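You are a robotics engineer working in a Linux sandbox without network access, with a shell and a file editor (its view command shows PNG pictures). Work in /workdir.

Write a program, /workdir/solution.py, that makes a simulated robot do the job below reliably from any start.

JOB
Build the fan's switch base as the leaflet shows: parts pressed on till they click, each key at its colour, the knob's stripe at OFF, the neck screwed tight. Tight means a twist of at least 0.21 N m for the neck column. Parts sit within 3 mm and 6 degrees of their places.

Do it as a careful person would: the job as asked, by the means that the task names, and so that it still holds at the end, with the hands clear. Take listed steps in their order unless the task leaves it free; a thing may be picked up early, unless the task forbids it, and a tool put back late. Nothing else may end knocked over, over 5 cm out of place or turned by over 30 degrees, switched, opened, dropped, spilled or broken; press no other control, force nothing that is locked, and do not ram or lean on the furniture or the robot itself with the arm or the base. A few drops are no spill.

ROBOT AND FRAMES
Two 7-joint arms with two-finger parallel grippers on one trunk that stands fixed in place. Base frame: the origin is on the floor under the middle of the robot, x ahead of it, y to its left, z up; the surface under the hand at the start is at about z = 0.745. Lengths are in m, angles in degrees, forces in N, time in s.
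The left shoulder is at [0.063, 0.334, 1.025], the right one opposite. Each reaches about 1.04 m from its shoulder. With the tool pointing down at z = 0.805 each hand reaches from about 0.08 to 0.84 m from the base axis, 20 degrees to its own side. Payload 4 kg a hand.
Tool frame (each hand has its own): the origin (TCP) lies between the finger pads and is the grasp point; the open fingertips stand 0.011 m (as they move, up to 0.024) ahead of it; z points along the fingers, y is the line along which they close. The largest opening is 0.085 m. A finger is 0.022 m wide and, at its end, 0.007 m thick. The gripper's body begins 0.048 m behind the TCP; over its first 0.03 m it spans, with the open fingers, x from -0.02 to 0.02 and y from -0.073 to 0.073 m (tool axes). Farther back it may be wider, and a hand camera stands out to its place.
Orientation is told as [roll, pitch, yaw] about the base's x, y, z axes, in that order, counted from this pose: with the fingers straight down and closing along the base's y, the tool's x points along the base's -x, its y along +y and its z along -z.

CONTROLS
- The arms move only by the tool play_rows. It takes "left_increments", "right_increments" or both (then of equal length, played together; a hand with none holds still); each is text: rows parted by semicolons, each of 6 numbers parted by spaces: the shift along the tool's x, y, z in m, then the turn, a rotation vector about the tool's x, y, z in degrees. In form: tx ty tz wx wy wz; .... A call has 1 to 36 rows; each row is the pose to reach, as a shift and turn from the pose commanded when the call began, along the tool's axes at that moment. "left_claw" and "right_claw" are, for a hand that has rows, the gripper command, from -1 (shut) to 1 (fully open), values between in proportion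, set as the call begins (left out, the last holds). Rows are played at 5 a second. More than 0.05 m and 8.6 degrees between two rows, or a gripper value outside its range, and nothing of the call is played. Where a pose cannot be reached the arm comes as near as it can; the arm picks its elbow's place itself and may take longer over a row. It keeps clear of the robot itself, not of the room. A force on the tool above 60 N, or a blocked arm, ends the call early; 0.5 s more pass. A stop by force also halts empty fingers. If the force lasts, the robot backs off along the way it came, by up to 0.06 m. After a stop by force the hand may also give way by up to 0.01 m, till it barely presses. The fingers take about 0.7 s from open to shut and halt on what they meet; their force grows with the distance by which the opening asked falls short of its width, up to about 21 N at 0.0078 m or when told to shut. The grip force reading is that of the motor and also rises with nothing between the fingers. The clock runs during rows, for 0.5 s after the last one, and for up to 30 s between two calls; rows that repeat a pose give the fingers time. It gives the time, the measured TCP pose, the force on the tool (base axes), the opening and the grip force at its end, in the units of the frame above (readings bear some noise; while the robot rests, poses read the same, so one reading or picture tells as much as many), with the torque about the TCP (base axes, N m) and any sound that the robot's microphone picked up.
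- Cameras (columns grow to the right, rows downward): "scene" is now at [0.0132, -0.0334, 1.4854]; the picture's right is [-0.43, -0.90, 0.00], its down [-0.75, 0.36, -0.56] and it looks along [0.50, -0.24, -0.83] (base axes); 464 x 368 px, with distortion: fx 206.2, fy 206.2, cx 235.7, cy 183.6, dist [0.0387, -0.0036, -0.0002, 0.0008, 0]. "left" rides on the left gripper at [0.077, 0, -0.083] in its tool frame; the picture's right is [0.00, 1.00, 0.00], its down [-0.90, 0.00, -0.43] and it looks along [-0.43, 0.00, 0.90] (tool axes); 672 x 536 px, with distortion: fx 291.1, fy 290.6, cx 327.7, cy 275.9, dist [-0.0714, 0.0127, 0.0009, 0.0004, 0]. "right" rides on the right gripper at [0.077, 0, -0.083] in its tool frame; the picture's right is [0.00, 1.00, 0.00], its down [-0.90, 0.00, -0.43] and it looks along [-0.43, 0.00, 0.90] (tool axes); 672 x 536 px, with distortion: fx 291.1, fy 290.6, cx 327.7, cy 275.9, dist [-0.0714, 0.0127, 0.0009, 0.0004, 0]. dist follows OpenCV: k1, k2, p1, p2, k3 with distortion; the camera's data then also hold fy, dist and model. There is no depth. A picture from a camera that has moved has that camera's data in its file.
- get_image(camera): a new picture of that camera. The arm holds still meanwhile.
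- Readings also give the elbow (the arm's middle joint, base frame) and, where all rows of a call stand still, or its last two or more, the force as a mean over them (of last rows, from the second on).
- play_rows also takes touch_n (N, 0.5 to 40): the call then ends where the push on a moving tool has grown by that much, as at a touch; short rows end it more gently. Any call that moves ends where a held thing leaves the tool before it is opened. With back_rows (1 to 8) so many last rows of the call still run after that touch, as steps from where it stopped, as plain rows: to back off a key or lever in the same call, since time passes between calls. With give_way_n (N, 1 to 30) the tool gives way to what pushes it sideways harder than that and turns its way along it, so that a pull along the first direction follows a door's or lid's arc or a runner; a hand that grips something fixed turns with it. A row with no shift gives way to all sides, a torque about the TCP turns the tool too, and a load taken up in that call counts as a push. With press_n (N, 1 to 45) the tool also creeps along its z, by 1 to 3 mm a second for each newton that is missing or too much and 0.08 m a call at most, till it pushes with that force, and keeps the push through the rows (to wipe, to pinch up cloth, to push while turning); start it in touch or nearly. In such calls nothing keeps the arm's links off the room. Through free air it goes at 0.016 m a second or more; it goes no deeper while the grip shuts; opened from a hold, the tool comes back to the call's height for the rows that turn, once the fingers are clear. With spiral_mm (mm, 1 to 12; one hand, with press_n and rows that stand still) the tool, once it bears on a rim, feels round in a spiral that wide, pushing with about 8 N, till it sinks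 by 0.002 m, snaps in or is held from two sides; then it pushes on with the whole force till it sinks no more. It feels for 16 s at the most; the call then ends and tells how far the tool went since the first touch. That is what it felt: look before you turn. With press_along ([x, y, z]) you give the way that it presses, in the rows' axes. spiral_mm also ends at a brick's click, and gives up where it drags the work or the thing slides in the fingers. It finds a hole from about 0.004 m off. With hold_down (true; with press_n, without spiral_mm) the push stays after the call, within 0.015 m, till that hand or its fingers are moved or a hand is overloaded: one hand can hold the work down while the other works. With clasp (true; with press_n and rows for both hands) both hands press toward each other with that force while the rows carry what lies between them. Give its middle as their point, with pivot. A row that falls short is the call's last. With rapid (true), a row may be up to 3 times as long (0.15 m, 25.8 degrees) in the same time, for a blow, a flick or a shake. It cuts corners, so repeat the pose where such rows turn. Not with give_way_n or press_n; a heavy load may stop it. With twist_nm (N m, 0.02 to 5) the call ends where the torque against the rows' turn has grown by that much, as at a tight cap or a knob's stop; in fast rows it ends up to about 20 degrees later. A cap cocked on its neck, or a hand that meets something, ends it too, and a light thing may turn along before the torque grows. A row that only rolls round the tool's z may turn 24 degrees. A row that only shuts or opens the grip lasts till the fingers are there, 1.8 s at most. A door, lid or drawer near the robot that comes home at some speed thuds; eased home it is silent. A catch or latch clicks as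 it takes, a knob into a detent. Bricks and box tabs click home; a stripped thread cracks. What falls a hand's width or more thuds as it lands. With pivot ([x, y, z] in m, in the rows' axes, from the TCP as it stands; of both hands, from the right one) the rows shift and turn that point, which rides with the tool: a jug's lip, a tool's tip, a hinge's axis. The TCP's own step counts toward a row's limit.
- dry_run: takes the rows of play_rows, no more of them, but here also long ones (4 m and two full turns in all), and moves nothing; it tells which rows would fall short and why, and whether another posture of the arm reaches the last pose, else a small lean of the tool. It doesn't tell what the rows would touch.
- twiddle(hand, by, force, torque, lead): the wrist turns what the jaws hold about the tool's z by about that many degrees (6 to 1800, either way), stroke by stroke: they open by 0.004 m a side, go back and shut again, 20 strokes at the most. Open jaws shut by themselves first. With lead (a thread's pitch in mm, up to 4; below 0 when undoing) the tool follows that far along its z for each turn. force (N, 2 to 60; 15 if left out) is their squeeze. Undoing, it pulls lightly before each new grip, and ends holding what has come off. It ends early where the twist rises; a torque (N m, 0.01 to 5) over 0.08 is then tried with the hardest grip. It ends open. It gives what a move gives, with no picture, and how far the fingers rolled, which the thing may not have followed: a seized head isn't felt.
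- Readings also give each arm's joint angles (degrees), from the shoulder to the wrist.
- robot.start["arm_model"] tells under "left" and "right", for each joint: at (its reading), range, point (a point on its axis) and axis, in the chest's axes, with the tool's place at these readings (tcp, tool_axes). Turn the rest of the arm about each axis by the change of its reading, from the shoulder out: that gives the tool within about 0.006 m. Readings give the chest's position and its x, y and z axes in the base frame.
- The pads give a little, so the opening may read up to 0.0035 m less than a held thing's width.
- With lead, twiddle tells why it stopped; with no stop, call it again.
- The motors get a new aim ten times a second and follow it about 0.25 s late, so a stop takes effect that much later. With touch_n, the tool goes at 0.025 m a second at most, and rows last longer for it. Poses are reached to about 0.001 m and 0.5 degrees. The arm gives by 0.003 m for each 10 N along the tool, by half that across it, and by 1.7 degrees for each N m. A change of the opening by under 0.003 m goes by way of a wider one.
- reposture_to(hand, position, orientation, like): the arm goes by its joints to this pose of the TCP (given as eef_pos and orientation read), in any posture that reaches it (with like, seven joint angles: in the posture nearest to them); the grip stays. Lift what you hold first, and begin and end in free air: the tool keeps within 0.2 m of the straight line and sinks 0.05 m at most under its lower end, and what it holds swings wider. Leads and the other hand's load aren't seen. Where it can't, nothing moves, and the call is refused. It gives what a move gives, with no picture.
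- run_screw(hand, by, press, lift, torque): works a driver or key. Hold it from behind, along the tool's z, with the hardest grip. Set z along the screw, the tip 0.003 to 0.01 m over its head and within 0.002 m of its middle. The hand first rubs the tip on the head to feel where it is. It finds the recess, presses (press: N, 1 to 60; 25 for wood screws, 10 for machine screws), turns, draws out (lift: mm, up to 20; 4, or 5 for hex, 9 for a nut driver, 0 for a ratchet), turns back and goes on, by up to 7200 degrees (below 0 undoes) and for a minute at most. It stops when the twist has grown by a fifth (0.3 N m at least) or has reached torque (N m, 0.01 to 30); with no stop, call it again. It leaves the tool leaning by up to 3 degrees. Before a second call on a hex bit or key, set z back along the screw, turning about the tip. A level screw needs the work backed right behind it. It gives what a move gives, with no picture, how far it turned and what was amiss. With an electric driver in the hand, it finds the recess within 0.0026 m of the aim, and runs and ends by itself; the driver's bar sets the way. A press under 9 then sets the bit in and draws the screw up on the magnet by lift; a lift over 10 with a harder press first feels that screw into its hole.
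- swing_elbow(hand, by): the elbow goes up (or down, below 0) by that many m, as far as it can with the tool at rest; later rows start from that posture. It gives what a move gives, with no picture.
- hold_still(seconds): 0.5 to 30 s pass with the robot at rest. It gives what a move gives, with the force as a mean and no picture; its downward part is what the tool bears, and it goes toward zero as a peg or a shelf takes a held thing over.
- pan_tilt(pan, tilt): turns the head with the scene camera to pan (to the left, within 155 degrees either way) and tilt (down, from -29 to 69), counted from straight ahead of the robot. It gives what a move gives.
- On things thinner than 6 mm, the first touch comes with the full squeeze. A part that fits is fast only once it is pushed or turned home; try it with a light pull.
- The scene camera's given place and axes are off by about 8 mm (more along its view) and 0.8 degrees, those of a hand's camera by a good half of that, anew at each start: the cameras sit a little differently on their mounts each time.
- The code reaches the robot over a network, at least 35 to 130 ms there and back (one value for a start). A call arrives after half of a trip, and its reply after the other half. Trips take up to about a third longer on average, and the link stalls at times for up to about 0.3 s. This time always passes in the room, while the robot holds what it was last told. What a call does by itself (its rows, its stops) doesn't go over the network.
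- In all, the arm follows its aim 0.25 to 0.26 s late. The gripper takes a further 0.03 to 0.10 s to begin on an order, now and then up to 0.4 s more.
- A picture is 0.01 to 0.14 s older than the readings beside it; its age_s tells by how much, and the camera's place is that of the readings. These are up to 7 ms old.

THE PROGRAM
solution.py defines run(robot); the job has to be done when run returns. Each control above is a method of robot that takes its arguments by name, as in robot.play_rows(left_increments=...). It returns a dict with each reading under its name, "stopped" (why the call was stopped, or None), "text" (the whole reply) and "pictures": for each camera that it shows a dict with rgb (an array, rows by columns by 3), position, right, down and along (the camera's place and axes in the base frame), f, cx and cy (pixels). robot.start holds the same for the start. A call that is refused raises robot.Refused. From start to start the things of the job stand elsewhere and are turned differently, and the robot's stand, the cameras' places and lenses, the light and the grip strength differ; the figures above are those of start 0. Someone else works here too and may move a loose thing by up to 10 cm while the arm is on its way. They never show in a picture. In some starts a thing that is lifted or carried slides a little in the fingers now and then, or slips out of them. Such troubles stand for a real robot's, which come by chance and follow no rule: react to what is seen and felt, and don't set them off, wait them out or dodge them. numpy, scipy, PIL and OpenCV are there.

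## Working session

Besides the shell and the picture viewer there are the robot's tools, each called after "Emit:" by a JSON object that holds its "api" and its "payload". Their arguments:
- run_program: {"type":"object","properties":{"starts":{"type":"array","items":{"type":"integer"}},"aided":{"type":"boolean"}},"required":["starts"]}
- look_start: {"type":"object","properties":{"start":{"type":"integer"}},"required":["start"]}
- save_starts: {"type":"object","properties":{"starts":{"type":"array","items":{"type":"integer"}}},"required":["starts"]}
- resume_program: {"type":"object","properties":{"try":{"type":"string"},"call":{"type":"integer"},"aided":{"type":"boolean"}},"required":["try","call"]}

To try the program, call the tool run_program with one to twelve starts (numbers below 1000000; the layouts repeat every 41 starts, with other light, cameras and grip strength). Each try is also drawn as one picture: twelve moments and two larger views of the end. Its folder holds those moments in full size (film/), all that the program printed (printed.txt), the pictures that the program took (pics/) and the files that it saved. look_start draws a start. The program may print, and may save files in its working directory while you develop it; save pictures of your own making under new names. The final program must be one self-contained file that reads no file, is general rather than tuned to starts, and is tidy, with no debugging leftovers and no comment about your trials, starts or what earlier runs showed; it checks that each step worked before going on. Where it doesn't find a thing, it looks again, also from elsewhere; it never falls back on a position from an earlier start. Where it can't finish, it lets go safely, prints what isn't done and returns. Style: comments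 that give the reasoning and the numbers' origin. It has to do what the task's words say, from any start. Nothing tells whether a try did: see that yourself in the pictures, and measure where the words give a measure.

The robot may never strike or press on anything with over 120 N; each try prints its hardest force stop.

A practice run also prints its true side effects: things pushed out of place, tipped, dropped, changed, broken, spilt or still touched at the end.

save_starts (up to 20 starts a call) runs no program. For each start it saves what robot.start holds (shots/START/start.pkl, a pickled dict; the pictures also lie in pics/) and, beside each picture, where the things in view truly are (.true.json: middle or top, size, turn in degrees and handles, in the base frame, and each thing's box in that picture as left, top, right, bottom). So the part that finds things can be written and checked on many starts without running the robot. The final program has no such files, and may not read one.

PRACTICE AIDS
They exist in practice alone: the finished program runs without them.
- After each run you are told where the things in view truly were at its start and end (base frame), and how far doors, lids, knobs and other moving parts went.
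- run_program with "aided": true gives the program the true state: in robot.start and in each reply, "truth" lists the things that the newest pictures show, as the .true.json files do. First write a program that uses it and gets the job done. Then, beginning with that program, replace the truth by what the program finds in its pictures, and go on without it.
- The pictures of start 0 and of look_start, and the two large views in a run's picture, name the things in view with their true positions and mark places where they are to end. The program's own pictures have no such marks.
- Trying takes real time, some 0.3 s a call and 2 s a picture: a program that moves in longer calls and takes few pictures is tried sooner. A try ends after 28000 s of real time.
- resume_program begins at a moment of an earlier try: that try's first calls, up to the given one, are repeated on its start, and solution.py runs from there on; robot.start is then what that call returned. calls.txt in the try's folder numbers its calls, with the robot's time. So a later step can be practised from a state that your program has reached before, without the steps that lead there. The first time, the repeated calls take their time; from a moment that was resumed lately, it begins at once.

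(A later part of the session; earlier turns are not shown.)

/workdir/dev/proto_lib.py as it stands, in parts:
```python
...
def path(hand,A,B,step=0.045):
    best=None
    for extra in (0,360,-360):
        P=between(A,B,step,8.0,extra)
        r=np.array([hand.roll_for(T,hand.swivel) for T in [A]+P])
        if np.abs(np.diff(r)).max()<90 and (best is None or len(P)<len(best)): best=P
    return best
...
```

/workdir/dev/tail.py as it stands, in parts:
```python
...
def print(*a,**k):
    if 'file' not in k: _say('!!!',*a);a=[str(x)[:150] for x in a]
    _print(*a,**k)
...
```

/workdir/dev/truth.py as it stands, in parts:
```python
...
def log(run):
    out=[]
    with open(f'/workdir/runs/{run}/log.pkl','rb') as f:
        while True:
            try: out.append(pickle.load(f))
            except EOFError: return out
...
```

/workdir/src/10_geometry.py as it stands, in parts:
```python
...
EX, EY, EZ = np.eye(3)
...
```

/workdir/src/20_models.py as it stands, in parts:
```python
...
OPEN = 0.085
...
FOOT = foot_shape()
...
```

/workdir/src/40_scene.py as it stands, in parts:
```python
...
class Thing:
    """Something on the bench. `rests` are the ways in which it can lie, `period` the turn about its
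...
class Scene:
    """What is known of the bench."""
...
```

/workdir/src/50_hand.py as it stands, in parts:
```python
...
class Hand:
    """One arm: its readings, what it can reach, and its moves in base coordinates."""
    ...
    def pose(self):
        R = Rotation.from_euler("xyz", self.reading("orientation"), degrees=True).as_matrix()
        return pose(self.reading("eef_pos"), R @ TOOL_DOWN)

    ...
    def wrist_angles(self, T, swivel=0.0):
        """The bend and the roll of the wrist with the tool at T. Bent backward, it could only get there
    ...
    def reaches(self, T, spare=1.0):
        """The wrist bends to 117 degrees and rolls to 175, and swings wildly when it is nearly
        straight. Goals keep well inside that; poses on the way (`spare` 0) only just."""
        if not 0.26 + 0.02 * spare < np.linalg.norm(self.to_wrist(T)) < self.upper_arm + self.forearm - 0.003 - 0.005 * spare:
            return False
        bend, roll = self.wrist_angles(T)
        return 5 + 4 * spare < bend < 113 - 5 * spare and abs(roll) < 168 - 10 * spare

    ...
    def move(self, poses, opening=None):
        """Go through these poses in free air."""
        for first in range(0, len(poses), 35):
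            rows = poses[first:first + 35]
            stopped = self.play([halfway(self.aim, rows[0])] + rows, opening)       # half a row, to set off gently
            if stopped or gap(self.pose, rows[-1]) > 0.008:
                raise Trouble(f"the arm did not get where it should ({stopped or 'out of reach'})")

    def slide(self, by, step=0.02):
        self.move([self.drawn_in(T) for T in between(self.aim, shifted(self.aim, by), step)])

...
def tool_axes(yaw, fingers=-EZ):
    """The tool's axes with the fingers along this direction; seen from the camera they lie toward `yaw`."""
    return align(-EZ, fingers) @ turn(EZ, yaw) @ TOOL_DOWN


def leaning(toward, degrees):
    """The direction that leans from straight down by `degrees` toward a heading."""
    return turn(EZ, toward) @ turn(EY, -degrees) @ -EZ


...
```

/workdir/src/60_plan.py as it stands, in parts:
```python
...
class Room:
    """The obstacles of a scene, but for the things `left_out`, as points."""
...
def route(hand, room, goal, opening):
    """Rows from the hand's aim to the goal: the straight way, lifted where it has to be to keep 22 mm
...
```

Emit:
{"api": "run_program", "payload": {"starts": [71,66,72,67], "aided": true}}

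```text
start 71: the program ran to its end; ended at 259 s after 128 calls; force stops 0; side effects: none; picture: runs/021_start71/film.png
truly, at the start (base frame, m): iron ballast weight middle [0.583, -0.202, 0.765], turned 35.0 degrees; top panel middle [0.789, -0.591, 0.763], turned 6.0 degrees; capacitor middle [0.746, 0.106, 0.751], turned -41.0 degrees; key switch block middle [0.725, -0.14, 0.774], turned 16.0 degrees; clockwork timer middle [0.961, 0.002, 0.765], turned 84.0 degrees; neck column middle [0.58, -0.01, 0.796], turned -108.0 degrees; speed key middle [0.485, -0.51, 0.752], turned 77.0 degrees; speed key middle [0.576, -0.431, 0.761], turned -7.0 degrees; speed key middle [0.607, -0.633, 0.761], turned 42.0 degrees; speed key middle [0.675, -0.461, 0.761], turned 129.0 degrees; timer knob middle [0.521, -0.126, 0.753], turned -118.0 degrees; lamp lens middle [0.75, 0.035, 0.761], turned 82.0 degrees
truly, at the end (base frame, m): iron ballast weight middle [0.739, -0.234, 0.775], turned -89.0 degrees; top panel middle [0.789, -0.592, 0.763], turned 6.0 degrees; capacitor middle [0.711, -0.28, 0.776], turned -90.0 degrees; key switch block middle [0.671, -0.28, 0.785], turned -90.0 degrees; clockwork timer middle [0.961, 0.002, 0.765], turned 84.0 degrees; neck column middle [0.58, -0.01, 0.796], turned -108.0 degrees; speed key middle [0.485, -0.51, 0.752], turned 77.0 degrees; speed key middle [0.576, -0.431, 0.761], turned -7.0 degrees; speed key middle [0.607, -0.633, 0.761], turned 43.0 degrees; speed key middle [0.675, -0.461, 0.761], turned 129.0 degrees; timer knob middle [0.521, -0.126, 0.753], turned -118.0 degrees; lamp lens middle [0.75, 0.035, 0.761], turned 82.0 degrees; desk fan foot middle [0.713, -0.28, 0.785], turned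 -90.0 degrees; switch parts board middle [0.713, -0.28, 0.749], turned -90.0 degrees
capacitor: it is no longer where it was
timer: no way to take the timer
timer: no way to take the timer
timer: no way to take the timer
timer: no way to take the timer
timer: no way to take the timer
timer: no way to take the timer
timer: no way to take the timer
timer: no way to take the timer
timer: no way to take the timer
Stopped: the timer could not be fitted.
Not fitted: timer, panel, neck, red key, white key, yellow key, blue key, knob, lens.

start 66: the program crashed; ended at 537 s after 237 calls; force stops 0; side effects: switch key red is still touched; switch key blue is still touched; picture: runs/021_start66/film.png
truly, at the start (base frame, m): iron ballast weight middle [0.508, -0.071, 0.762], turned 163.0 degrees; top panel middle [0.711, -0.495, 0.764], turned -90.0 degrees; capacitor middle [0.709, -0.136, 0.766], turned -41.0 degrees; key switch block middle [0.884, 0.024, 0.765], turned -103.0 degrees; clockwork timer middle [0.615, 0.017, 0.774], turned -13.0 degrees; neck column middle [0.672, 0.143, 0.76], turned -170.0 degrees; speed key middle [0.46, -0.489, 0.752], turned 31.0 degrees; speed key middle [0.516, -0.352, 0.758], turned 171.0 degrees; speed key middle [0.546, -0.567, 0.761], turned -56.0 degrees; speed key middle [0.541, -0.509, 0.761], turned -170.0 degrees; timer knob middle [0.474, -0.192, 0.753], turned 110.0 degrees; lamp lens middle [0.685, 0.023, 0.761], turned -104.0 degrees; yellow t-shirt middle [0.611, 0.258, 0.777], its own corners (two of the hem, then the upper outer ends) [[0.59, 0.315, 0.746], [0.637, 0.265, 0.746], [0.602, 0.151, 0.749], [0.575, 0.23, 0.746]], the middle of its top edge [0.578, 0.243, 0.804], 18%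 lying open
truly, at the end (base frame, m): iron ballast weight middle [0.689, -0.234, 0.775], turned 90.0 degrees; top panel middle [0.664, -0.28, 0.794], turned -90.0 degrees; capacitor middle [0.662, -0.28, 0.776], turned -90.0 degrees; key switch block middle [0.621, -0.28, 0.785], turned -90.0 degrees; clockwork timer middle [0.684, -0.332, 0.786], turned -90.0 degrees; neck column middle [0.703, -0.28, 0.847], turned 122.0 degrees; speed key middle [0.619, -0.236, 0.805], turned 90.0 degrees; speed key middle [0.619, -0.265, 0.805], turned 90.0 degrees; speed key middle [0.618, -0.294, 0.805], turned -90.0 degrees; speed key middle [0.618, -0.323, 0.805], turned -90.0 degrees; timer knob middle [0.474, -0.192, 0.753], turned 110.0 degrees; lamp lens middle [0.685, 0.023, 0.761], turned -104.0 degrees; desk fan foot middle [0.663, -0.28, 0.785], turned -90.0 degrees; switch parts board middle [0.663, -0.28, 0.749], turned -90.0 degrees; switch base leaflet middle [0.925, -0.297, 0.878], turned -91.0 degrees
Traceback (most recent call last):
  File "solution.py", line 1867, in run
    try: _run(robot if hasattr(type(robot),'replay') else _Rec(robot))
         ~~~~^^^^^^^^^^^^^^^^^^^^^^^^^^^^^^^^^^^^^^^^^^^^^^^^^^^^^^^^^
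  File "solution.py", line 1787, in run
    step()
    ~~~~^^
  File "solution.py", line 1507, in build
    self.click_outer_keys()
    ~~~~~~~~~~~~~~~~~~~~~^^
  File "solution.py", line 1723, in click_outer_keys
    if self.press_key_pair(0.080, (20, 26, 32), len(loose)):
       ~~~~~~~~~~~~~~~~~~~^^^^^^^^^^^^^^^^^^^^^^^^^^^^^^^^^
  File "solution.py", line 1716, in press_key_pair
    return self.press(pose((0, y, z + self.keys[0].button[2]), tool_axes(-90)), opening, forces, clicks)
           ~~~~~~~~~~^^^^^^^^^^^^^^^^^^^^^^^^^^^^^^^^^^^^^^^^^^^^^^^^^^^^^^^^^^^^^^^^^^^^^^^^^^^^^^^^^^^
  File "solution.py", line 1701, in press
    clicked = self.push(forces, clicks)
  File "solution.py", line 1829, in w
    x=after(r,*a,**k)
TypeError: <lambda>() takes 3 positional arguments but 4 were given

start 72: the program crashed; ended at 859 s after 340 calls; force stops 1, the hardest at 61 N; side effects: switch key red is still touched; switch key blue is still touched; picture: runs/021_start72/film.png
truly, at the start (base frame, m): iron ballast weight middle [0.658, -0.111, 0.765], turned 30.0 degrees; top panel middle [0.711, -0.545, 0.764], turned -90.0 degrees; capacitor middle [0.79, -0.341, 0.766], turned -118.0 degrees; key switch block middle [0.498, -0.276, 0.772], turned -39.0 degrees; clockwork timer middle [0.691, -0.002, 0.774], turned 66.0 degrees; neck column middle [0.841, -0.055, 0.787], turned -141.0 degrees; speed key middle [0.505, -0.589, 0.756], turned 8.0 degrees; speed key middle [0.492, -0.45, 0.752], turned -139.0 degrees; speed key middle [0.484, -0.718, 0.752], turned -76.0 degrees; speed key middle [0.435, -0.493, 0.752], turned -61.0 degrees; timer knob middle [0.646, -0.189, 0.762], turned 49.0 degrees; lamp lens middle [0.608, -0.048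, 0.761], turned 17.0 degrees; desk fan foot middle [0.663, -0.33, 0.785], turned -90.0 degrees; switch parts board middle [0.663, -0.33, 0.749], turned -90.0 degrees; yellow t-shirt middle [0.611, 0.208, 0.777], its own corners (two of the hem, then the upper outer ends) [[0.59, 0.265, 0.746], [0.637, 0.215, 0.746], [0.601, 0.102, 0.749], [0.575, 0.18, 0.746]], the middle of its top edge [0.578, 0.193, 0.804], 18% lying open
truly, at the end (base frame, m): iron ballast weight middle [0.694, -0.288, 0.775], turned -92.0 degrees; top panel middle [0.665, -0.333, 0.794], turned -92.0 degrees; key switch block middle [0.624, -0.332, 0.785], turned -92.0 degrees; clockwork timer middle [0.684, -0.386, 0.785], turned -92.0 degrees; neck column middle [0.706, -0.334, 0.847], turned 178.0 degrees; speed key middle [0.643, -0.291, 0.807], turned 91.0 degrees; speed key middle [0.622, -0.318, 0.805], turned -92.0 degrees; speed key middle [0.621, -0.347, 0.805], turned -93.0 degrees; speed key middle [0.62, -0.376, 0.805], turned -92.0 degrees; timer knob middle [0.646, -0.189, 0.762], turned 49.0 degrees; lamp lens middle [0.608, -0.048, 0.761], turned 17.0 degrees; desk fan foot middle [0.666, -0.333, 0.785], turned -92.0 degrees; switch parts board middle [0.663, -0.33, 0.749], turned -90.0 degrees; switch base leaflet middle [0.924, -0.344, 0.878], turned -93.0 degrees
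red key: the arm did not get where it should (stopped in row 10 (right hand): the arm was blocked (upper arm on something outside); the commanded pose
Traceback (most recent call last):
  File "solution.py", line 1867, in run
    try: _run(robot if hasattr(type(robot),'replay') else _Rec(robot))
         ~~~~^^^^^^^^^^^^^^^^^^^^^^^^^^^^^^^^^^^^^^^^^^^^^^^^^^^^^^^^^
  File "solution.py", line 1787, in run
    step()
    ~~~~^^
  File "solution.py", line 1507, in build
    self.click_outer_keys()
    ~~~~~~~~~~~~~~~~~~~~~^^
  File "solution.py", line 1723, in click_outer_keys
    if self.press_key_pair(0.080, (20, 26, 32), len(loose)):
       ~~~~~~~~~~~~~~~~~~~^^^^^^^^^^^^^^^^^^^^^^^^^^^^^^^^^
  File "solution.py", line 1716, in press_key_pair
    return self.press(pose((0, y, z + self.keys[0].button[2]), tool_axes(-90)), opening, forces, clicks)
           ~~~~~~~~~~^^^^^^^^^^^^^^^^^^^^^^^^^^^^^^^^^^^^^^^^^^^^^^^^^^^^^^^^^^^^^^^^^^^^^^^^^^^^^^^^^^^
  File "solution.py", line 1701, in press
    clicked = self.push(forces, clicks)
  File "solution.py", line 1829, in w
    x=after(r,*a,**k)
TypeError: <lambda>() takes 3 positional arguments but 4 were given

start 67: the program crashed; ended at 477 s after 192 calls; force stops 0; side effects: switch key yellow is still touched; picture: runs/021_start67/film.png
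truly, at the start (base frame, m): iron ballast weight middle [0.561, 0.107, 0.756], turned 93.0 degrees; top panel middle [0.66, -0.551, 0.764], turned -91.0 degrees; capacitor middle [0.786, -0.026, 0.757], turned 100.0 degrees; key switch block middle [0.554, -0.017, 0.774], turned 148.0 degrees; clockwork timer middle [0.641, -0.12, 0.774], turned -103.0 degrees; neck column middle [0.442, -0.007, 0.787], turned -121.0 degrees; speed key middle [0.465, -0.546, 0.758], turned -69.0 degrees; speed key middle [0.653, -0.407, 0.761], turned 4.0 degrees; speed key middle [0.401, -0.504, 0.752], turned 77.0 degrees; speed key middle [0.507, -0.466, 0.761], turned 101.0 degrees; timer knob middle [0.493, -0.12, 0.762], turned -120.0 degrees; lamp lens middle [0.422, -0.276, 0.753], turned -82.0 degrees; desk fan foot middle [0.613, -0.28, 0.785], turned -90.0 degrees; switch parts board middle [0.613, -0.28, 0.749], turned -90.0 degrees; yellow t-shirt middle [0.561, 0.258, 0.777], its own corners (two of the hem, then the upper outer ends) [[0.54, 0.315, 0.746], [0.587, 0.265, 0.746], [0.551, 0.152, 0.749], [0.525, 0.23, 0.746]], the middle of its top edge [0.528, 0.243, 0.804], 18% lying open
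truly, at the end (base frame, m): iron ballast weight middle [0.64, -0.234, 0.775], turned 90.0 degrees; top panel middle [0.614, -0.28, 0.794], turned -90.0 degrees; capacitor middle [0.612, -0.28, 0.776], turned 90.0 degrees; key switch block middle [0.572, -0.28, 0.784], turned -90.0 degrees; clockwork timer middle [0.633, -0.332, 0.785], turned -90.0 degrees; neck column middle [0.653, -0.28, 0.847], turned 179.0 degrees; speed key middle [0.569, -0.237, 0.806], turned 90.0 degrees; speed key middle [0.569, -0.266, 0.805], turned 90.0 degrees; speed key middle [0.569, -0.295, 0.805], turned 91.0 degrees; speed key middle [0.507, -0.466, 0.761], turned 101.0 degrees; timer knob middle [0.493, -0.12, 0.762], turned -120.0 degrees; lamp lens middle [0.422, -0.276, 0.753], turned -82.0 degrees; desk fan foot middle [0.613, -0.28, 0.785], turned -90.0 degrees; switch parts board middle [0.613, -0.28, 0.749], turned -90.0 degrees; switch base leaflet middle [0.871, -0.284, 0.878], turned -90.0 degrees; yellow t-shirt middle [0.561, 0.258, 0.777], its own corners (two of the hem, then the upper outer ends) [[0.54, 0.315, 0.746], [0.587, 0.265, 0.746], [0.551, 0.152, 0.749], [0.525, 0.23, 0.746]], the middle of its top edge [0.528, 0.243, 0.804], 18% lying open
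Traceback (most recent call last):
  File "solution.py", line 1867, in run
    try: _run(robot if hasattr(type(robot),'replay') else _Rec(robot))
         ~~~~^^^^^^^^^^^^^^^^^^^^^^^^^^^^^^^^^^^^^^^^^^^^^^^^^^^^^^^^^
  File "solution.py", line 1787, in run
    step()
    ~~~~^^
  File "solution.py", line 1506, in build
    self.assemble(part)
    ~~~~~~~~~~~~~^^^^^^
  File "solution.py", line 1827, in w
    t=_time.process_time();r=f(*a,**k);t=_time.process_time()-t
                             ~^^^^^^^^
  File "solution.py", line 1517, in assemble
    self.finish(part, grasp)
    ~~~~~~~~~~~^^^^^^^^^^^^^
  File "solution.py", line 1827, in w
    t=_time.process_time();r=f(*a,**k);t=_time.process_time()-t
                             ~^^^^^^^^
  File "solution.py", line 1684, in finish
    self.keep_block_home()
    ~~~~~~~~~~~~~~~~~~~~^^
  File "solution.py", line 1734, in keep_block_home
    if not self.press_key_pair(0.0225, (12, 16, 20), 1) and heard.rfind("pop") > heard.rfind("snap"):
           ~~~~~~~~~~~~~~~~~~~^^^^^^^^^^^^^^^^^^^^^^^^^
  File "solution.py", line 1716, in press_key_pair
    return self.press(pose((0, y, z + self.keys[0].button[2]), tool_axes(-90)), opening, forces, clicks)
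           ~~~~~~~~~~^^^^^^^^^^^^^^^^^^^^^^^^^^^^^^^^^^^^^^^^^^^^^^^^^^^^^^^^^^^^^^^^^^^^^^^^^^^^^^^^^^^
  File "solution.py", line 1701, in press
    clicked = self.push(forces, clicks)
  File "solution.py", line 1829, in w
    x=after(r,*a,**k)
TypeError: <lambda>() takes 3 positional arguments but 4 were given
```

```bash
cd /workdir; sed -i "s/lambda r,j,f:f\"   push {r}\"/lambda r,j,*f:f\"   push {r}\"/" dev/tail.py; cat > dev/L <<'EOF'
#!/bin/bash
# dev/L RUN FROM TO : compact log
awk -v a=${2:-0} -v b=${3:-99999} '$1>=a && $1<=b' /workdir/runs/$1/steps.txt | grep -v "picture " | sed 's/ q6,7=[^ ]*//; s/true tilt/tt/; s/play_ //; s/  */ /g; s/\[ /[/g; s/\(claw.: -\?[0-9]\.[0-9][0-9]\)[0-9]*/\1/' | cut -c1-${4:-170}
EOF
chmod +x dev/L; grep -n "===\|!!!" runs/021_start72/steps.txt | cut -c1-150; dev/L 021_start72 270 340
```

```text
36: 21    36 === weight
67: 37    86 === capacitor
125: 70   135 === switch block
158: 86   162 === timer
192:104   202 === panel
225:122   235 === neck
279:152   403 === white key
310:168   427 === yellow key
364:198   474 === red key
381:207   491 !!! red key: the arm did not get where it should (stopped in row 10 (right hand): the arm was blocked (upper arm on something outside); 
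559:318   812 === blue key
270 682 x12 {'touch_n': 2} p=[560. -151.2 780.4] F=[-0.4 -0.3 0.1] w=28.2 sw=17 TOUCH row 9 
271 683 x1 {'claw': -0.00} p=[560.1 -151.2 780.4] F=[-0.1 -0.1 -0.7] w=42.1 sw=17 
272 684 x4 p=[560.8 -151.6 810.8] F=[-0.5 -0.2 -0.4] w=42.1 sw=17 
272 684 -- take
273 686 x4 {'claw': 1.0} p=[541.6 -222.6 837.5] F=[0.1 -0.1 -0.3] w=85.2 sw=15 
274 686 search red key n=1 w=0.012 -> 0.91 at [560.6 -151.4 760.4] yaw 89.8 tilt 1 | ERR [0.6 0.6 -0.6] dyaw -0.2 tt 180
274 686 spot red key same=True at [560.4 -151.4 761. ] yaw 89.7 tilt 0 | ERR [0.4 0.6 -0. ] dyaw -0.3 tt 180
274 686 grasp SEAT w=28 open=44 lean=0 skew=0 cost=0.2 tip=[0. 0. 2.5] room=30.0
275 688 x4 {'claw': 0.03} p=[558.3 -150.6 810.7] F=[0.2 -0.3 -0.6] w=43.9 sw=16 
276 688 search red key n=2 w=0.012 -> 0.92 at [560.4 -151.5 760.4] yaw 89.6 tilt 1 | ERR [0.4 0.5 -0.6] dyaw -0.4 tt 180
276 688 spot red key same=True at [560.4 -151.4 761. ] yaw 89.8 tilt 0 | ERR [0.4 0.6 -0. ] dyaw -0.2 tt 180
277 691 x8 {'touch_n': 4} p=[560.6 -151.4 779. ] F=[-0.5 0.3 -0.4] w=43.9 sw=17 
278 692 x1 {'claw': -1.0} p=[560.6 -151.2 779.3] F=[0.5 -0.1 0.6] w=27.7 sw=17 
280 694 x4 p=[560.9 -151.7 804.4] F=[0.4 -0.2 -0.6] w=27.7 sw=17 
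280 694 -- seat
281 696 x8 p=[622.3 -286.9 840.4] F=[-1.2 0.1 0.2] w=27.7 sw=18 
282 696 hold ok=True n=32 moved [0. 0. 0.] [0. 0. 0.] at [622.3 -287.1 822.1] yaw 88.3 tilt 0 | ERR [0.3 -0.1 -0.9] dyaw 0.3 tt 179
282 696 foot share 0.69 at [665.6 -333.2 821.5] yaw -91.8 tilt 0 | ERR [-0.4 -0.2 -0. ] dyaw 0.2 tt 0
283 698 x4 {'touch_n': 1.5} p=[622.3 -287.9 836.5] F=[-0.4 0. -0.5] w=27.7 sw=18 
284 701 x20 {'touch_n': 1.5} p=[622.2 -287.5 830. ] F=[0.4 0.4 0.9] w=27.7 sw=18 TOUCH row 8 
285 718 x4 {'press_n': 4, 'spiral_mm': 3} p=[625.6 -287.6 829.8] F=[-1.9 1.1 5.4] w=27.7 sw=18 
285 718 sink False off [3.7 0.5 6.5]
286 720 x4 p=[624.9 -289.3 845. ] F=[-0.2 -0.1 0.5] w=27.7 sw=18 
287 721 x3 p=[621.4 -289.6 838.2] F=[-0.6 0.6 0.3] w=27.7 sw=18 
288 721 hold ok=True n=32 moved [0. 0. 0.] [0. 0. 0.] at [621.3 -289.8 819.9] yaw 88.9 tilt 0 | ERR [0.3 0.2 -0.1] dyaw -0.1 tt 179
288 721 foot share 0.65 at [665.6 -333.2 821.5] yaw -91.8 tilt 0 | ERR [-0.4 -0.2 -0. ] dyaw 0.2 tt 0
289 723 x4 {'touch_n': 1.5} p=[621.7 -288.5 833.3] F=[-1.3 0.4 -1. ] w=27.7 sw=18 
290 725 x16 {'touch_n': 1.5} p=[621.5 -289.3 830.1] F=[0.5 -0.1 1.4] w=27.7 sw=17 TOUCH row 7 
291 743 x4 {'press_n': 4, 'spiral_mm': 3} p=[622. -291.9 829.7] F=[0.9 -0.1 3.7] w=27.7 sw=17 
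291 743 sink False off [0.1 -3.7 6.4]
292 744 x4 p=[620.9 -292.1 845.1] F=[-0.1 -0.2 -1.1] w=27.7 sw=18 
293 745 x3 p=[621.4 -288.8 838.3] F=[0.4 0. 0.1] w=27.7 sw=17 
294 745 hold ok=True n=32 moved [0. 0. 0.] [0. 0. 0.] at [621.3 -289. 820. ] yaw 88.5 tilt 0 | ERR [0.3 0. -0. ] dyaw 0.5 tt 179
294 745 foot share 0.64 at [665.5 -333.5 821.5] yaw -91.8 tilt 0 | ERR [-0.5 -0.5 0. ] dyaw 0.2 tt 0
295 748 x4 {'touch_n': 1.5} p=[620.3 -288.4 833.5] F=[-0.4 0.2 -1.2] w=27.7 sw=17 
296 750 x17 {'touch_n': 1.5} p=[621.4 -288.9 829.7] F=[0. 0.8 1.2] w=27.7 sw=17 TOUCH row 6 
297 767 x4 {'press_n': 4, 'spiral_mm': 3} p=[621.4 -292.3 829.9] F=[1.3 0.9 4. ] w=27.7 sw=18 
297 767 sink False off [-0.4 -3.9 6.6]
298 768 x4 p=[619.9 -293.1 845.2] F=[-0.4 0.6 0.7] w=27.7 sw=18 
298 768 -- put_down
299 771 x8 p=[558.9 -150.8 792.1] F=[-0.2 -1.3 0. ] w=27.7 sw=16 
300 773 x12 {'touch_n': 2} p=[556.5 -151.1 779.2] F=[-0.3 0.5 0.4] w=27.7 sw=16 TOUCH row 8 
301 774 x1 {'claw': -0.01} p=[557.6 -151.4 779. ] F=[0.1 0.4 -0.3] w=41.9 sw=17 
302 775 x4 p=[557.3 -151.6 808.5] F=[1.1 0.3 0.1] w=41.9 sw=17 
302 775 -- take
303 777 x4 {'claw': 1.0} p=[535.2 -221.8 835.9] F=[0.2 -0.7 -0.1] w=85.3 sw=15 
304 777 search red key n=1 w=0.012 -> 0.93 at [557.2 -151. 760.9] yaw 90.5 tilt 1 | ERR [0.2 -0. -0.1] dyaw 0.5 tt 180
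304 777 spot red key same=True at [557.2 -151. 761. ] yaw 90.5 tilt 0 | ERR [0.2 -0. -0. ] dyaw 0.5 tt 180
304 777 grasp SEAT w=28 open=44 lean=0 skew=0 cost=0.2 tip=[0. 0. 2.5] room=30.0
305 780 x4 {'claw': 0.03} p=[557. -151. 811.6] F=[-0.1 0.5 0. ] w=43.9 sw=17 
306 780 search red key n=2 w=0.012 -> 0.92 at [557.1 -150.9 760.9] yaw 90.4 tilt 1 | ERR [0.1 0.1 -0.1] dyaw 0.4 tt 180
306 780 spot red key same=True at [557. -151. 761.] yaw 90.3 tilt 0 | ERR [0. 0. -0.] dyaw 0.3 tt 180
307 782 x8 {'touch_n': 4} p=[557. -151.2 780.2] F=[0.5 -0.1 -0.9] w=43.9 sw=18 
308 784 x1 {'claw': -1.0} p=[556.9 -151.1 780.1] F=[0.2 0. -0.8] w=28.1 sw=17 
310 785 x4 p=[558.5 -150.2 805.1] F=[-0.1 0.3 -0.5] w=28.1 sw=17 
310 785 -- seat
311 787 x8 p=[621.7 -288.8 842.3] F=[0.6 -0.7 -0.1] w=28.1 sw=18 
312 787 hold ok=True n=35 moved [-3. 0. 3.] [0. 0. 0.] at [621.6 -291.7 820.2] yaw 88.1 tilt 0 | ERR [-0.4 -2.7 -2.8] dyaw 0.1 tt 180
312 787 foot share 0.67 at [665.6 -333.1 821.5] yaw -91.7 tilt 0 | ERR [-0.4 -0.1 0. ] dyaw 0.3 tt 0
313 790 x4 {'touch_n': 1.5} p=[621.7 -285.6 839.5] F=[-0.1 0. -0.1] w=28.1 sw=18 
314 792 x19 {'touch_n': 1.5} p=[622. -285.4 831.5] F=[-0.1 -0.4 0.7] w=28.1 sw=17 TOUCH row 10 
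315 810 x4 {'press_n': 4, 'spiral_mm': 3} p=[625. -285.2 831.1] F=[0.6 1.8 3.5] w=28.1 sw=17 
315 810 sink True off [3. 0.2 4. ]
315 810 -- finish
316 811 x1 {'claw': -0.00} p=[624.7 -285.5 831.1] F=[0.2 -0.3 0.1] w=42.1 sw=17 
317 812 x4 p=[625.8 -287.4 859.1] F=[-0.2 0.3 -0.9] w=42.1 sw=17 
318 812 foot share 0.63 at [665.6 -333. 821.5] yaw -91.7 tilt 0 | ERR [-0.4 0. 0. ] dyaw 0.3 tt 0
318 812 inspect ok apart 1.8 at [620.5 -287.5 805. ] yaw 88.8 tilt 0 | ERR [-18.5 3.5 -2. ] dyaw 0.8 tt 90
318 812 === blue key
318 812 -- take
319 817 x12 {'claw': 1.0} p=[383.7 -542.8 827.5] F=[-0.1 -0.4 -0.6] w=85.3 sw=15 
320 817 search blue key n=1 w=0.012 -> 0.93 at [435.1 -492.6 752.5] yaw 119.2 tilt 3 | ERR [0.1 0.4 0.5] dyaw 0.2 tt 0
320 817 spot blue key same=True at [435.2 -492.6 752. ] yaw 119.6 tilt 0 | ERR [0.2 0.4 0. ] dyaw 0.6 tt 0
320 817 grasp SEAT w=28 open=44 lean=0 skew=0 cost=0.3 tip=[0. 0. 2.5] room=30.0
321 821 x10 {'claw': 0.03} p=[434.1 -491.6 800.7] F=[-0.4 -0.4 -0.8] w=44.3 sw=22 
322 821 search blue key n=2 w=0.012 -> 0.94 at [435. -492.7 752. ] yaw 120.0 tilt 1 | ERR [0. 0.3 -0. ] dyaw 1.0 tt 0
322 821 spot blue key same=True at [435. -492.7 752. ] yaw 119.9 tilt 0 | ERR [-0. 0.3 0. ] dyaw 0.9 tt 0
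323 823 x8 {'touch_n': 4} p=[434.4 -493.4 771. ] F=[-0.7 0. -0.1] w=44.3 sw=21 
324 825 x1 {'claw': -1.0} p=[434.5 -493.3 771. ] F=[0.2 -1. 0.3] w=27.8 sw=21 
326 826 x4 p=[434.1 -493.1 795.7] F=[0.6 0.5 -0.3] w=27.8 sw=21 
326 826 -- seat
327 829 x10 p=[616.9 -374.4 841.8] F=[0.8 -1.1 -0.9] w=27.8 sw=20 
328 829 hold ok=True n=36 moved [0. 0. 0.] [0. 0. 0.] at [617. -374.1 822.8] yaw 88.2 tilt 0 | ERR [-0. -0.1 -0.2] dyaw 0.2 tt 1
328 829 foot share 0.61 at [665.4 -333.2 821.5] yaw -91.6 tilt 0 | ERR [-0.7 -0.2 0. ] dyaw 0.4 tt 0
329 831 x4 {'touch_n': 1.5} p=[618.3 -376.3 836.9] F=[0.6 0.3 -0.2] w=27.8 sw=20 
330 835 x19 {'touch_n': 1.5} p=[619.1 -375.2 825.1] F=[-0.2 -0.1 0.6] w=27.8 sw=19 TOUCH row 13 
330 835 sink True off [-0. 0.5 1.1]
330 835 -- finish
331 836 x1 {'claw': -0.01} p=[619.1 -375.2 825. ] F=[0.2 -0.3 -0.4] w=41.9 sw=19 
332 837 x4 p=[620.2 -376.4 856.1] F=[1. 0.7 0.1] w=41.9 sw=20 
333 837 foot share 0.63 at [665.5 -333.3 821.5] yaw -91.6 tilt 0 | ERR [-0.5 -0.3 0. ] dyaw 0.4 tt 0
333 837 inspect ok apart 0.4 at [619.4 -376. 805. ] yaw 88.5 tilt 0 | ERR [0.4 -1. -1. ] dyaw 0.5 tt 0
334 843 x16 p=[620.1 -332.1 855.2] F=[0. -0.3 0. ] w=41.9 sw=3 
335 844 x4 {'claw': 0.88} p=[620.6 -332.3 853.3] F=[0.5 -1.2 0.6] w=80.2 sw=3 
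336 846 x4 p=[620. -331.2 832.6] F=[0.1 -0.1 -0.4] w=80.2 sw=3 
337 848 x12 {'touch_n': 1.5} p=[620.5 -331.7 826.2] F=[-0.5 0.2 1. ] w=80.2 sw=3 TOUCH row 7 
338 851 x14 {'touch_n': 20} p=[621.6 -338.1 819.9] F=[-3.2 -6.9 14.6] w=83.0 sw=3 {'heard': 'snap, pop'}
339 855 x17 {'touch_n': 26} p=[622.3 -344.8 814.5] F=[-10.6 -13.9 34.6] w=83.7 sw=2 
340 858 x19 {'touch_n': 32} p=[622.9 -343.6 816.2] F=[-3.4 4.3 6.6] w=84.9 sw=0 stopped in row 13 (right hand): the force on the tool passed its limit at 61 N (the readin
340 858 Traceback (most recent call last):
```

View /workdir/runs/021_start72/film.png

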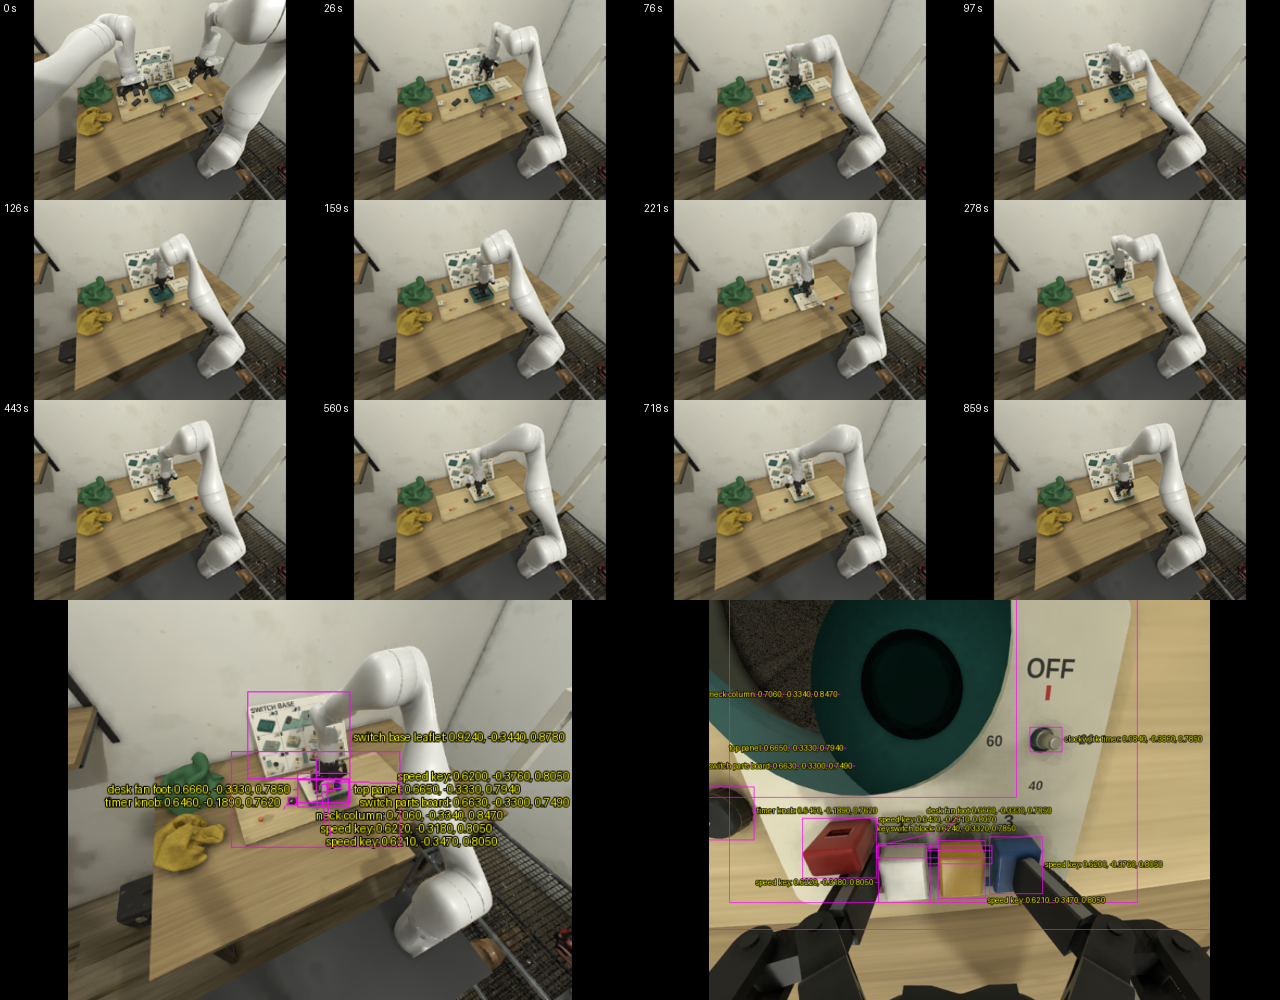

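```bash
cd /workdir; dev/L 021_start72 198 232 230; grep -h "red key" runs/021_start72/steps.txt | head -3 | cut -c1-200; grep "^20[0-9]" runs/021_start72/steps.txt | grep play_ | cut -c1-200
```

```text
198 474 foot share 0.65 at [665.7 -333.4 821.5] yaw -91.8 tilt 0 | ERR [-0.3 -0.4 -0. ] dyaw 0.2 tt 0
198 474 inspect ok apart 0.4 at [620.4 -346.3 805. ] yaw 87.6 tilt 0 | ERR [0.4 0.7 0. ] dyaw 0.6 tt 0
198 474 === red key
198 474 -- take
199 478 x8 {'claw': 1.0} p=[494.6 -510.1 826.5] F=[-0.7 0.3 0.5] w=85.3 sw=-11 
200 478 search red key n=1 w=0.012 -> 0.93 at [505.4 -589.3 755.6] yaw -78.9 tilt 90 | ERR [0.4 -0.3 -0.4] dyaw -86.9 tt 90
200 478 spot red key same=True at [505.3 -589.1 756.3] yaw -81.8 tilt 90 | ERR [0.3 -0.1 0.3] dyaw -89.8 tt 90
200 478 grasp UP w=28 open=38 lean=52 skew=0 cost=11.5 tip=[0.4 -0. 8.7] room=30.0
201 483 x17 {'claw': -0.10} p=[521.4 -586. 805.8] F=[0.7 0.6 -0.1] w=38.4 sw=4 
202 483 search red key n=2 w=0.012 -> 0.89 at [505.2 -588.9 756.2] yaw -60.9 tilt 90 | ERR [0.2 0.1 0.2] dyaw -68.9 tt 90
202 483 spot red key same=True at [505.2 -588.8 756.3] yaw -71.4 tilt 90 | ERR [0.2 0.2 0.3] dyaw -79.4 tt 90
203 486 x8 {'touch_n': 4} p=[522.3 -587.4 775.4] F=[0.2 0.1 -0.2] w=38.4 sw=4 
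204 487 x1 {'claw': -1.0} p=[522.3 -587.4 775.3] F=[0.1 0.1 -0.1] w=27.9 sw=4 
206 488 x4 p=[521.6 -586.9 800. ] F=[-0.2 -0.6 0.3] w=27.9 sw=3 
206 488 -- put_down
207 491 x17 p=[537.2 -592.9 827.2] F=[-0.1 -0.2 -0.8] w=27.9 sw=22 stopped in row 10 (right hand): the arm was blocked (upper arm on something outside); the commanded pose is no 
207 491 !!! red key: the arm did not get where it should (stopped in row 10 (right hand): the arm was blocked (upper arm on something outside); the commanded pose is now the measured one)
207 491 -- back_off
208 493 x5 p=[535.4 -596.3 864.3] F=[-0.6 1. 0. ] w=27.9 sw=21 
208 493 -- put_down
209 495 x9 p=[545.8 -578.2 860.3] F=[-0.6 -0.3 1.6] w=27.9 sw=19 stopped in row 3 (right hand): the arm was blocked (upper arm on something outside); the commanded pose is now 
210 499 x35 {'touch_n': 2} p=[546.7 -578.2 795.1] F=[-0.6 0.3 0.5] w=27.9 sw=20 TOUCH row 17 
211 500 x1 {'claw': -0.01} p=[546.3 -579. 794.8] F=[-0.3 0.2 0.1] w=42.0 sw=19 
212 501 x4 p=[551.5 -585.7 826.3] F=[-0.5 0. -0.4] w=42.0 sw=19 
212 501 -- take
213 503 x6 {'claw': 1.0} p=[471.3 -599.1 839.8] F=[0.7 0.2 -0.5] w=85.0 sw=13 
214 503 search red key n=1 w=0.012 -> 0.93 at [536.5 -571.2 761.3] yaw 34.8 tilt 1 | ERR [0.5 -0.2 0.3] dyaw 0.8 tt 180
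214 503 spot red key same=False at [536.5 -571.2 761. ] yaw 34.9 tilt 0 | ERR [0.5 -0.2 0. ] dyaw 0.9 tt 180
214 503 grasp SEAT w=28 open=44 lean=0 skew=0 cost=0.2 tip=[0. 0. 2.5] room=30.0
215 505 x4 {'claw': 0.03} p=[538.6 -571. 810.3] F=[0. -0.3 0.6] w=43.9 sw=9 
216 505 search red key n=2 w=0.012 -> 0.95 at [536.5 -571. 761.4] yaw 34.9 tilt 2 | ERR [0.5 -0. 0.4] dyaw 0.9 tt 180
216 505 spot red key same=True at [536.4 -571. 761. ] yaw 35.0 tilt 0 | ERR [0.4 -0. -0. ] dyaw 1.0 tt 180
217 508 x8 {'touch_n': 4} p=[535.8 -569.7 781.2] F=[-0.4 0.2 -0.4] w=43.9 sw=10 
218 510 x1 {'claw': -1.0} p=[535.9 -569.7 781.6] F=[0.4 -0.7 0.1] w=27.9 sw=10 
220 511 x4 p=[536.4 -570.7 806.7] F=[-1.1 0.3 -0.3] w=27.9 sw=10 
220 511 -- seat
221 514 x12 p=[622.7 -288.2 842.5] F=[-0.3 0.3 0. ] w=27.9 sw=19 
222 514 hold ok=True n=32 moved [0. 0. 0.] [0. 0. 0.] at [622.6 -288.6 821.9] yaw 88.1 tilt 0 | ERR [-0.4 0.4 -0.1] dyaw 1.1 tt 179
222 514 foot share 0.68 at [665. -333.3 821.5] yaw -91.7 tilt 0 | ERR [-1. -0.3 -0. ] dyaw 0.3 tt 0
223 517 x4 {'touch_n': 1.5} p=[620.8 -289.7 836.7] F=[-0.3 0.3 0. ] w=27.9 sw=20 
224 519 x18 {'touch_n': 1.5} p=[620.8 -288.4 831.7] F=[0.4 -0.1 0.5] w=27.9 sw=19 TOUCH row 7 
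225 536 x4 {'press_n': 4, 'spiral_mm': 3} p=[624.2 -288.7 831.6] F=[-0.4 0.1 4.5] w=27.9 sw=19 
225 536 sink False off [2.9 -0.6 6. ]
226 538 x4 p=[622.8 -289.6 846.7] F=[-0.4 -0.9 0.1] w=27.9 sw=19 
227 539 x3 p=[620.6 -288.4 841.6] F=[-0.8 -0.3 1. ] w=27.9 sw=19 
228 539 hold ok=True n=32 moved [0. 0. 0.] [0. 0. 0.] at [620.6 -288.8 821. ] yaw 88.8 tilt 0 | ERR [-0.4 0.2 -1. ] dyaw 0.8 tt 179
228 539 foot share 0.65 at [665.5 -333.3 821.5] yaw -91.8 tilt 0 | ERR [-0.5 -0.3 -0. ] dyaw 0.2 tt 0
229 541 x4 {'touch_n': 1.5} p=[621.3 -288.1 835.9] F=[-0.7 -0.1 0.3] w=27.9 sw=19 
230 543 x17 {'touch_n': 1.5} p=[621.9 -288.5 831.8] F=[0.3 0.1 0.4] w=27.9 sw=19 TOUCH row 7 
231 560 x4 {'press_n': 4, 'spiral_mm': 3} p=[622.2 -291.6 831.9] F=[0.7 -0.6 3.2] w=27.9 sw=20 
231 560 sink False off [0.3 -3.5 6.3]
232 562 x4 p=[620.4 -291.6 846.6] F=[0.4 0. 0.3] w=27.9 sw=19 
 21    36     search red key n=10 w=0 -> 0.77 at [ 505.3 -588.7  756.7] yaw 180.0 tilt 93 | ERR [0.3 0.3 0.7] dyaw -8.0 true tilt 90
198   474 === red key
200   478     search red key n=1 w=0.012 -> 0.93 at [ 505.4 -589.3  755.6] yaw -78.9 tilt 90 | ERR [ 0.4 -0.3 -0.4] dyaw -86.9 true tilt 90
201   483   play_ x17 {'claw': -0.10588235294117654} p=[ 521.4 -586.   805.8] F=[ 0.7  0.6 -0.1] w=38.4 q6,7=102,26 sw=4  
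203   486   play_ x8 {'touch_n': 4} p=[ 522.3 -587.4  775.4] F=[ 0.2  0.1 -0.2] w=38.4 q6,7=100,25 sw=4  
204   487   play_ x1 {'claw': -1.0} p=[ 522.3 -587.4  775.3] F=[ 0.1  0.1 -0.1] w=27.9 q6,7=100,25 sw=4  
206   488   play_ x4  p=[ 521.6 -586.9  800. ] F=[-0.2 -0.6  0.3] w=27.9 q6,7=102,26 sw=3  
207   491   play_ x17  p=[ 537.2 -592.9  827.2] F=[-0.1 -0.2 -0.8] w=27.9 q6,7=72,58 sw=22 stopped in row 10 (right hand): the arm was blocked (upper arm on something outside); the commanded pose is n
208   493   play_ x5  p=[ 535.4 -596.3  864.3] F=[-0.6  1.   0. ] w=27.9 q6,7=77,57 sw=21  
209   495   play_ x9  p=[ 545.8 -578.2  860.3] F=[-0.6 -0.3  1.6] w=27.9 q6,7=73,62 sw=19 stopped in row 3 (right hand): the arm was blocked (upper arm on something outside); the commanded pose is now
```

```bash
cd /workdir/dev; python - <<'EOF'
from truth import log
import numpy as np
L=log('021_start72')
for i in (199,201,203,206,207,208,209,210,213):
    n,k,r,t=L[i];print(i,n,r.get('right_elbow'),r.get('right_joint angles'),r.get('right_eef_pos'),r.get('right_orientation'),r.get('right_force'))
import glob,os
for run in sorted(glob.glob('/workdir/runs/0[12][0-9]*')):
    try: L=log(os.path.basename(run))
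    except Exception as e: continue
    E=np.array([r['right_elbow'] for n,k,r,t in L if 'right_elbow' in r]);print(os.path.basename(run),E[E[:,1].argmin()])
EOF
ls /workdir/runs/021_start72/film | head -20; cat /workdir/start0/pics/000_scene.json
```

```text
199 play_rows [0.2951, -0.341, 1.3766] [-0.7, 33.3, 21.2, 112.5, -2.6, 24.7, -70.2] [0.4946, -0.5101, 0.8265] [-7.7, 13.3, 89.1] [-0.7, 0.3, 0.5]
201 play_rows [0.431, -0.4715, 1.166] [-20.0, 70.4, -1.9, 41.4, 18.7, 102.4, 25.9] [0.5214, -0.586, 0.8058] [0.0, -37.9, -171.3] [0.7, 0.6, -0.1]
203 play_rows [0.4379, -0.4735, 1.1497] [-20.0, 73.1, -1.7, 41.0, 18.6, 100.2, 25.1] [0.5223, -0.5874, 0.7754] [0.1, -38.0, -171.5] [0.2, 0.1, -0.2]
206 play_rows [0.4324, -0.4696, 1.1621] [-20.0, 70.9, -1.7, 41.3, 18.6, 101.9, 25.7] [0.5216, -0.5869, 0.8] [0.1, -37.9, -171.5] [-0.2, -0.6, 0.3]
207 play_rows [0.2844, -0.5912, 1.2668] [-47.6, 55.2, -23.8, 67.2, 5.2, 71.5, 57.7] [0.5372, -0.5929, 0.8272] [-16.9, 6.9, -152.8] [-0.1, -0.2, -0.8]
208 play_rows [0.2795, -0.5829, 1.2795] [-47.7, 52.8, -24.0, 64.6, 4.5, 76.6, 57.1] [0.5354, -0.5963, 0.8643] [-17.2, 6.6, -153.1] [-0.6, 1.0, 0.0]
209 play_rows [0.2828, -0.5728, 1.2852] [-46.5, 52.0, -22.2, 67.2, 0.6, 73.4, 61.8] [0.5458, -0.5782, 0.8603] [-16.9, 10.0, -150.3] [-0.6, -0.3, 1.6]
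210 play_rows [0.2978, -0.5887, 1.2556] [-46.2, 57.0, -21.3, 69.8, 1.4, 66.0, 63.0] [0.5467, -0.5782, 0.7951] [-16.9, 10.0, -150.3] [-0.6, 0.3, 0.5]
213 play_rows [0.1982, -0.523, 1.3716] [-53.0, 34.3, -20.1, 107.2, 4.8, 28.1, 63.4] [0.4713, -0.5991, 0.8398] [7.7, 12.8, -149.2] [0.7, 0.2, -0.5]
010_start34 [ 0.3706 -0.2515  1.2992]
011_start34 [ 0.3203 -0.5008  1.3102]
012_start34 [ 0.3074 -0.3613  1.3613]
013_start34 [ 0.327  -0.381   1.3473]
014_start34 [ 0.3327 -0.3979  1.3379]
015_start34 [ 0.2515 -0.5397  1.3374]
016_start34 [ 0.3229 -0.3352  1.3539]
017_start11 [ 0.2457 -0.4293  1.3891]
017_start12 [ 0.2687 -0.386   1.3869]
017_start13 [ 0.2673 -0.387   1.3874]
017_start16 [ 0.2569 -0.4094  1.3908]
017_start20 [ 0.2698 -0.388   1.3847]
017_start22 [ 0.2645 -0.3924  1.3863]
017_start25 [ 0.25   -0.4293  1.3861]
017_start26 [ 0.2483 -0.4214  1.3897]
017_start30 [ 0.2558 -0.4109  1.3868]
017_start31 [ 0.2909 -0.452   1.3532]
017_start7 [ 0.2471 -0.4448  1.3864]
017_start9 [ 0.2586 -0.4073  1.3851]
018_start0 [ 0.1758 -0.3292  1.4302]
019_start33 [ 0.332  -0.5787  1.2309]
019_start37 [ 0.2461 -0.4362  1.3844]
019_start39 [ 0.2506 -0.4334  1.3857]
020_start33 [ 0.3656 -0.4567  1.2835]
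021_start66 [ 0.3038 -0.4932  1.3237]
021_start67 [ 0.2558 -0.5349  1.3353]
021_start71 [ 0.2561 -0.4153  1.387 ]
021_start72 [ 0.2844 -0.5912  1.2668]
00_0s.png
01_26s.png
02_76s.png
03_97s.png
04_126s.png
05_159s.png
06_221s.png
07_278s.png
08_443s.png
09_560s.png
10_718s.png
11_859s.png
{"position": [0.0132, -0.0334, 1.4854], "right": [-0.434, -0.9009, 0.0], "down": [-0.7471, 0.3599, -0.5588], "along": [0.5035, -0.2425, -0.8293], "f": 206.2, "cx": 235.7, "cy": 183.6, "fy": 206.2, "dist": [0.0387, -0.0036, -0.0002, 0.0008, 0], "model": "radial", "age_s": 0.039}
```

Emit:
{"api": "look_start", "payload": {"start": 72}}

```text
clock: 0.0
left_eef_pos: [0.4517, -0.0852, 1.0445]
left_orientation: [0.0, 0.0, 0.0]
left_force: [-0.7, -0.2, 0.3]
left_ft_torque: [0.03, 0.01, -0.03]
left_width: 0.0853
left_grasp_force: 0.1
left_joint angles: [50.9, 37.5, 9.7, 53.5, -5.9, 89.4, 136.9]
left_elbow: [0.2253, 0.1339, 1.3585]
right_eef_pos: [0.4207, -0.4605, 1.0505]
right_orientation: [0.0, 0.0, 0.0]
right_force: [0.2, 0.0, -0.6]
right_ft_torque: [0.03, -0.04, 0.0]
right_width: 0.0855
right_grasp_force: 0.1
right_joint angles: [18.3, 13.0, 48.4, 94.8, -10.0, 76.6, -148.3]
right_elbow: [0.1576, -0.3069, 1.4333]
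chest position: [-0.0002, -0.0002, 1.0248]
chest axes: [[1.0, 0.0004, 0.0], [-0.0004, 1.0, 0.0], [0.0, 0.0, 1.0]]
head pan, tilt: [-25.6, 48.4]
pictures: runs/022_start72/pics/000_scene.png, runs/022_start72/pics/000_right.png, runs/022_start72/pics/000_left.png
```

View /workdir/runs/022_start72/pics/000_scene.png

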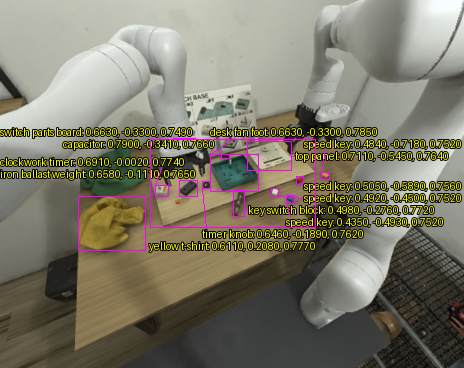

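```bash
cd /workdir; cat dev/build.py; cat > /tmp/rack.py <<'EOF'
def run(robot):
    readings=dict(robot.start);h=Hand(robot,'right',readings);l=Hand(robot,'left',readings)
    S=Scene(Thing('foot',FOOT),[])
    for hand in (l,h):
        if hand.aim[2,3]<1.04: hand.slide((1.05-hand.aim[2,3])*EZ,0.04)
    l.move(route(l,Room(S),pose((0.3,0.42,1.1),tool_axes(80)),OPEN))
    h.move(route(h,Room(S),pose((0.55,-0.15,0.95),tool_axes(180)),OPEN))
    for pan,tilt in ((-70,25),(-95,25)):
        robot.pan_tilt(pan=pan,tilt=tilt);robot.get_image(camera='scene')
    for p,toward in (((0.5,-0.3,1.0),-110),((0.62,-0.35,1.1),-135)):
        R=tool_axes(toward+180,leaning(toward,50))
        T=pose(p,R)
        print(h.reaches(T),h.wrist_angles(T))
        try:
            h.move(route(h,Room(S),T,OPEN));robot.get_image(camera='right')
        except Trouble as e: print(e)
EOF
python dev/build.py /tmp/rack.py
```

```text
# python dev/build.py [extra.py]  -> solution.py (src + optional practice-only tail)
import sys,glob
txt=''.join(open(f).read() for f in sorted(glob.glob('/workdir/src/*.py')))
import re
txt=re.sub(r'\n{4,}','\n\n\n',txt)
for e in sys.argv[1:]: txt+='\n\n'+open(e).read()
open('/workdir/solution.py','w').write(txt)
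```

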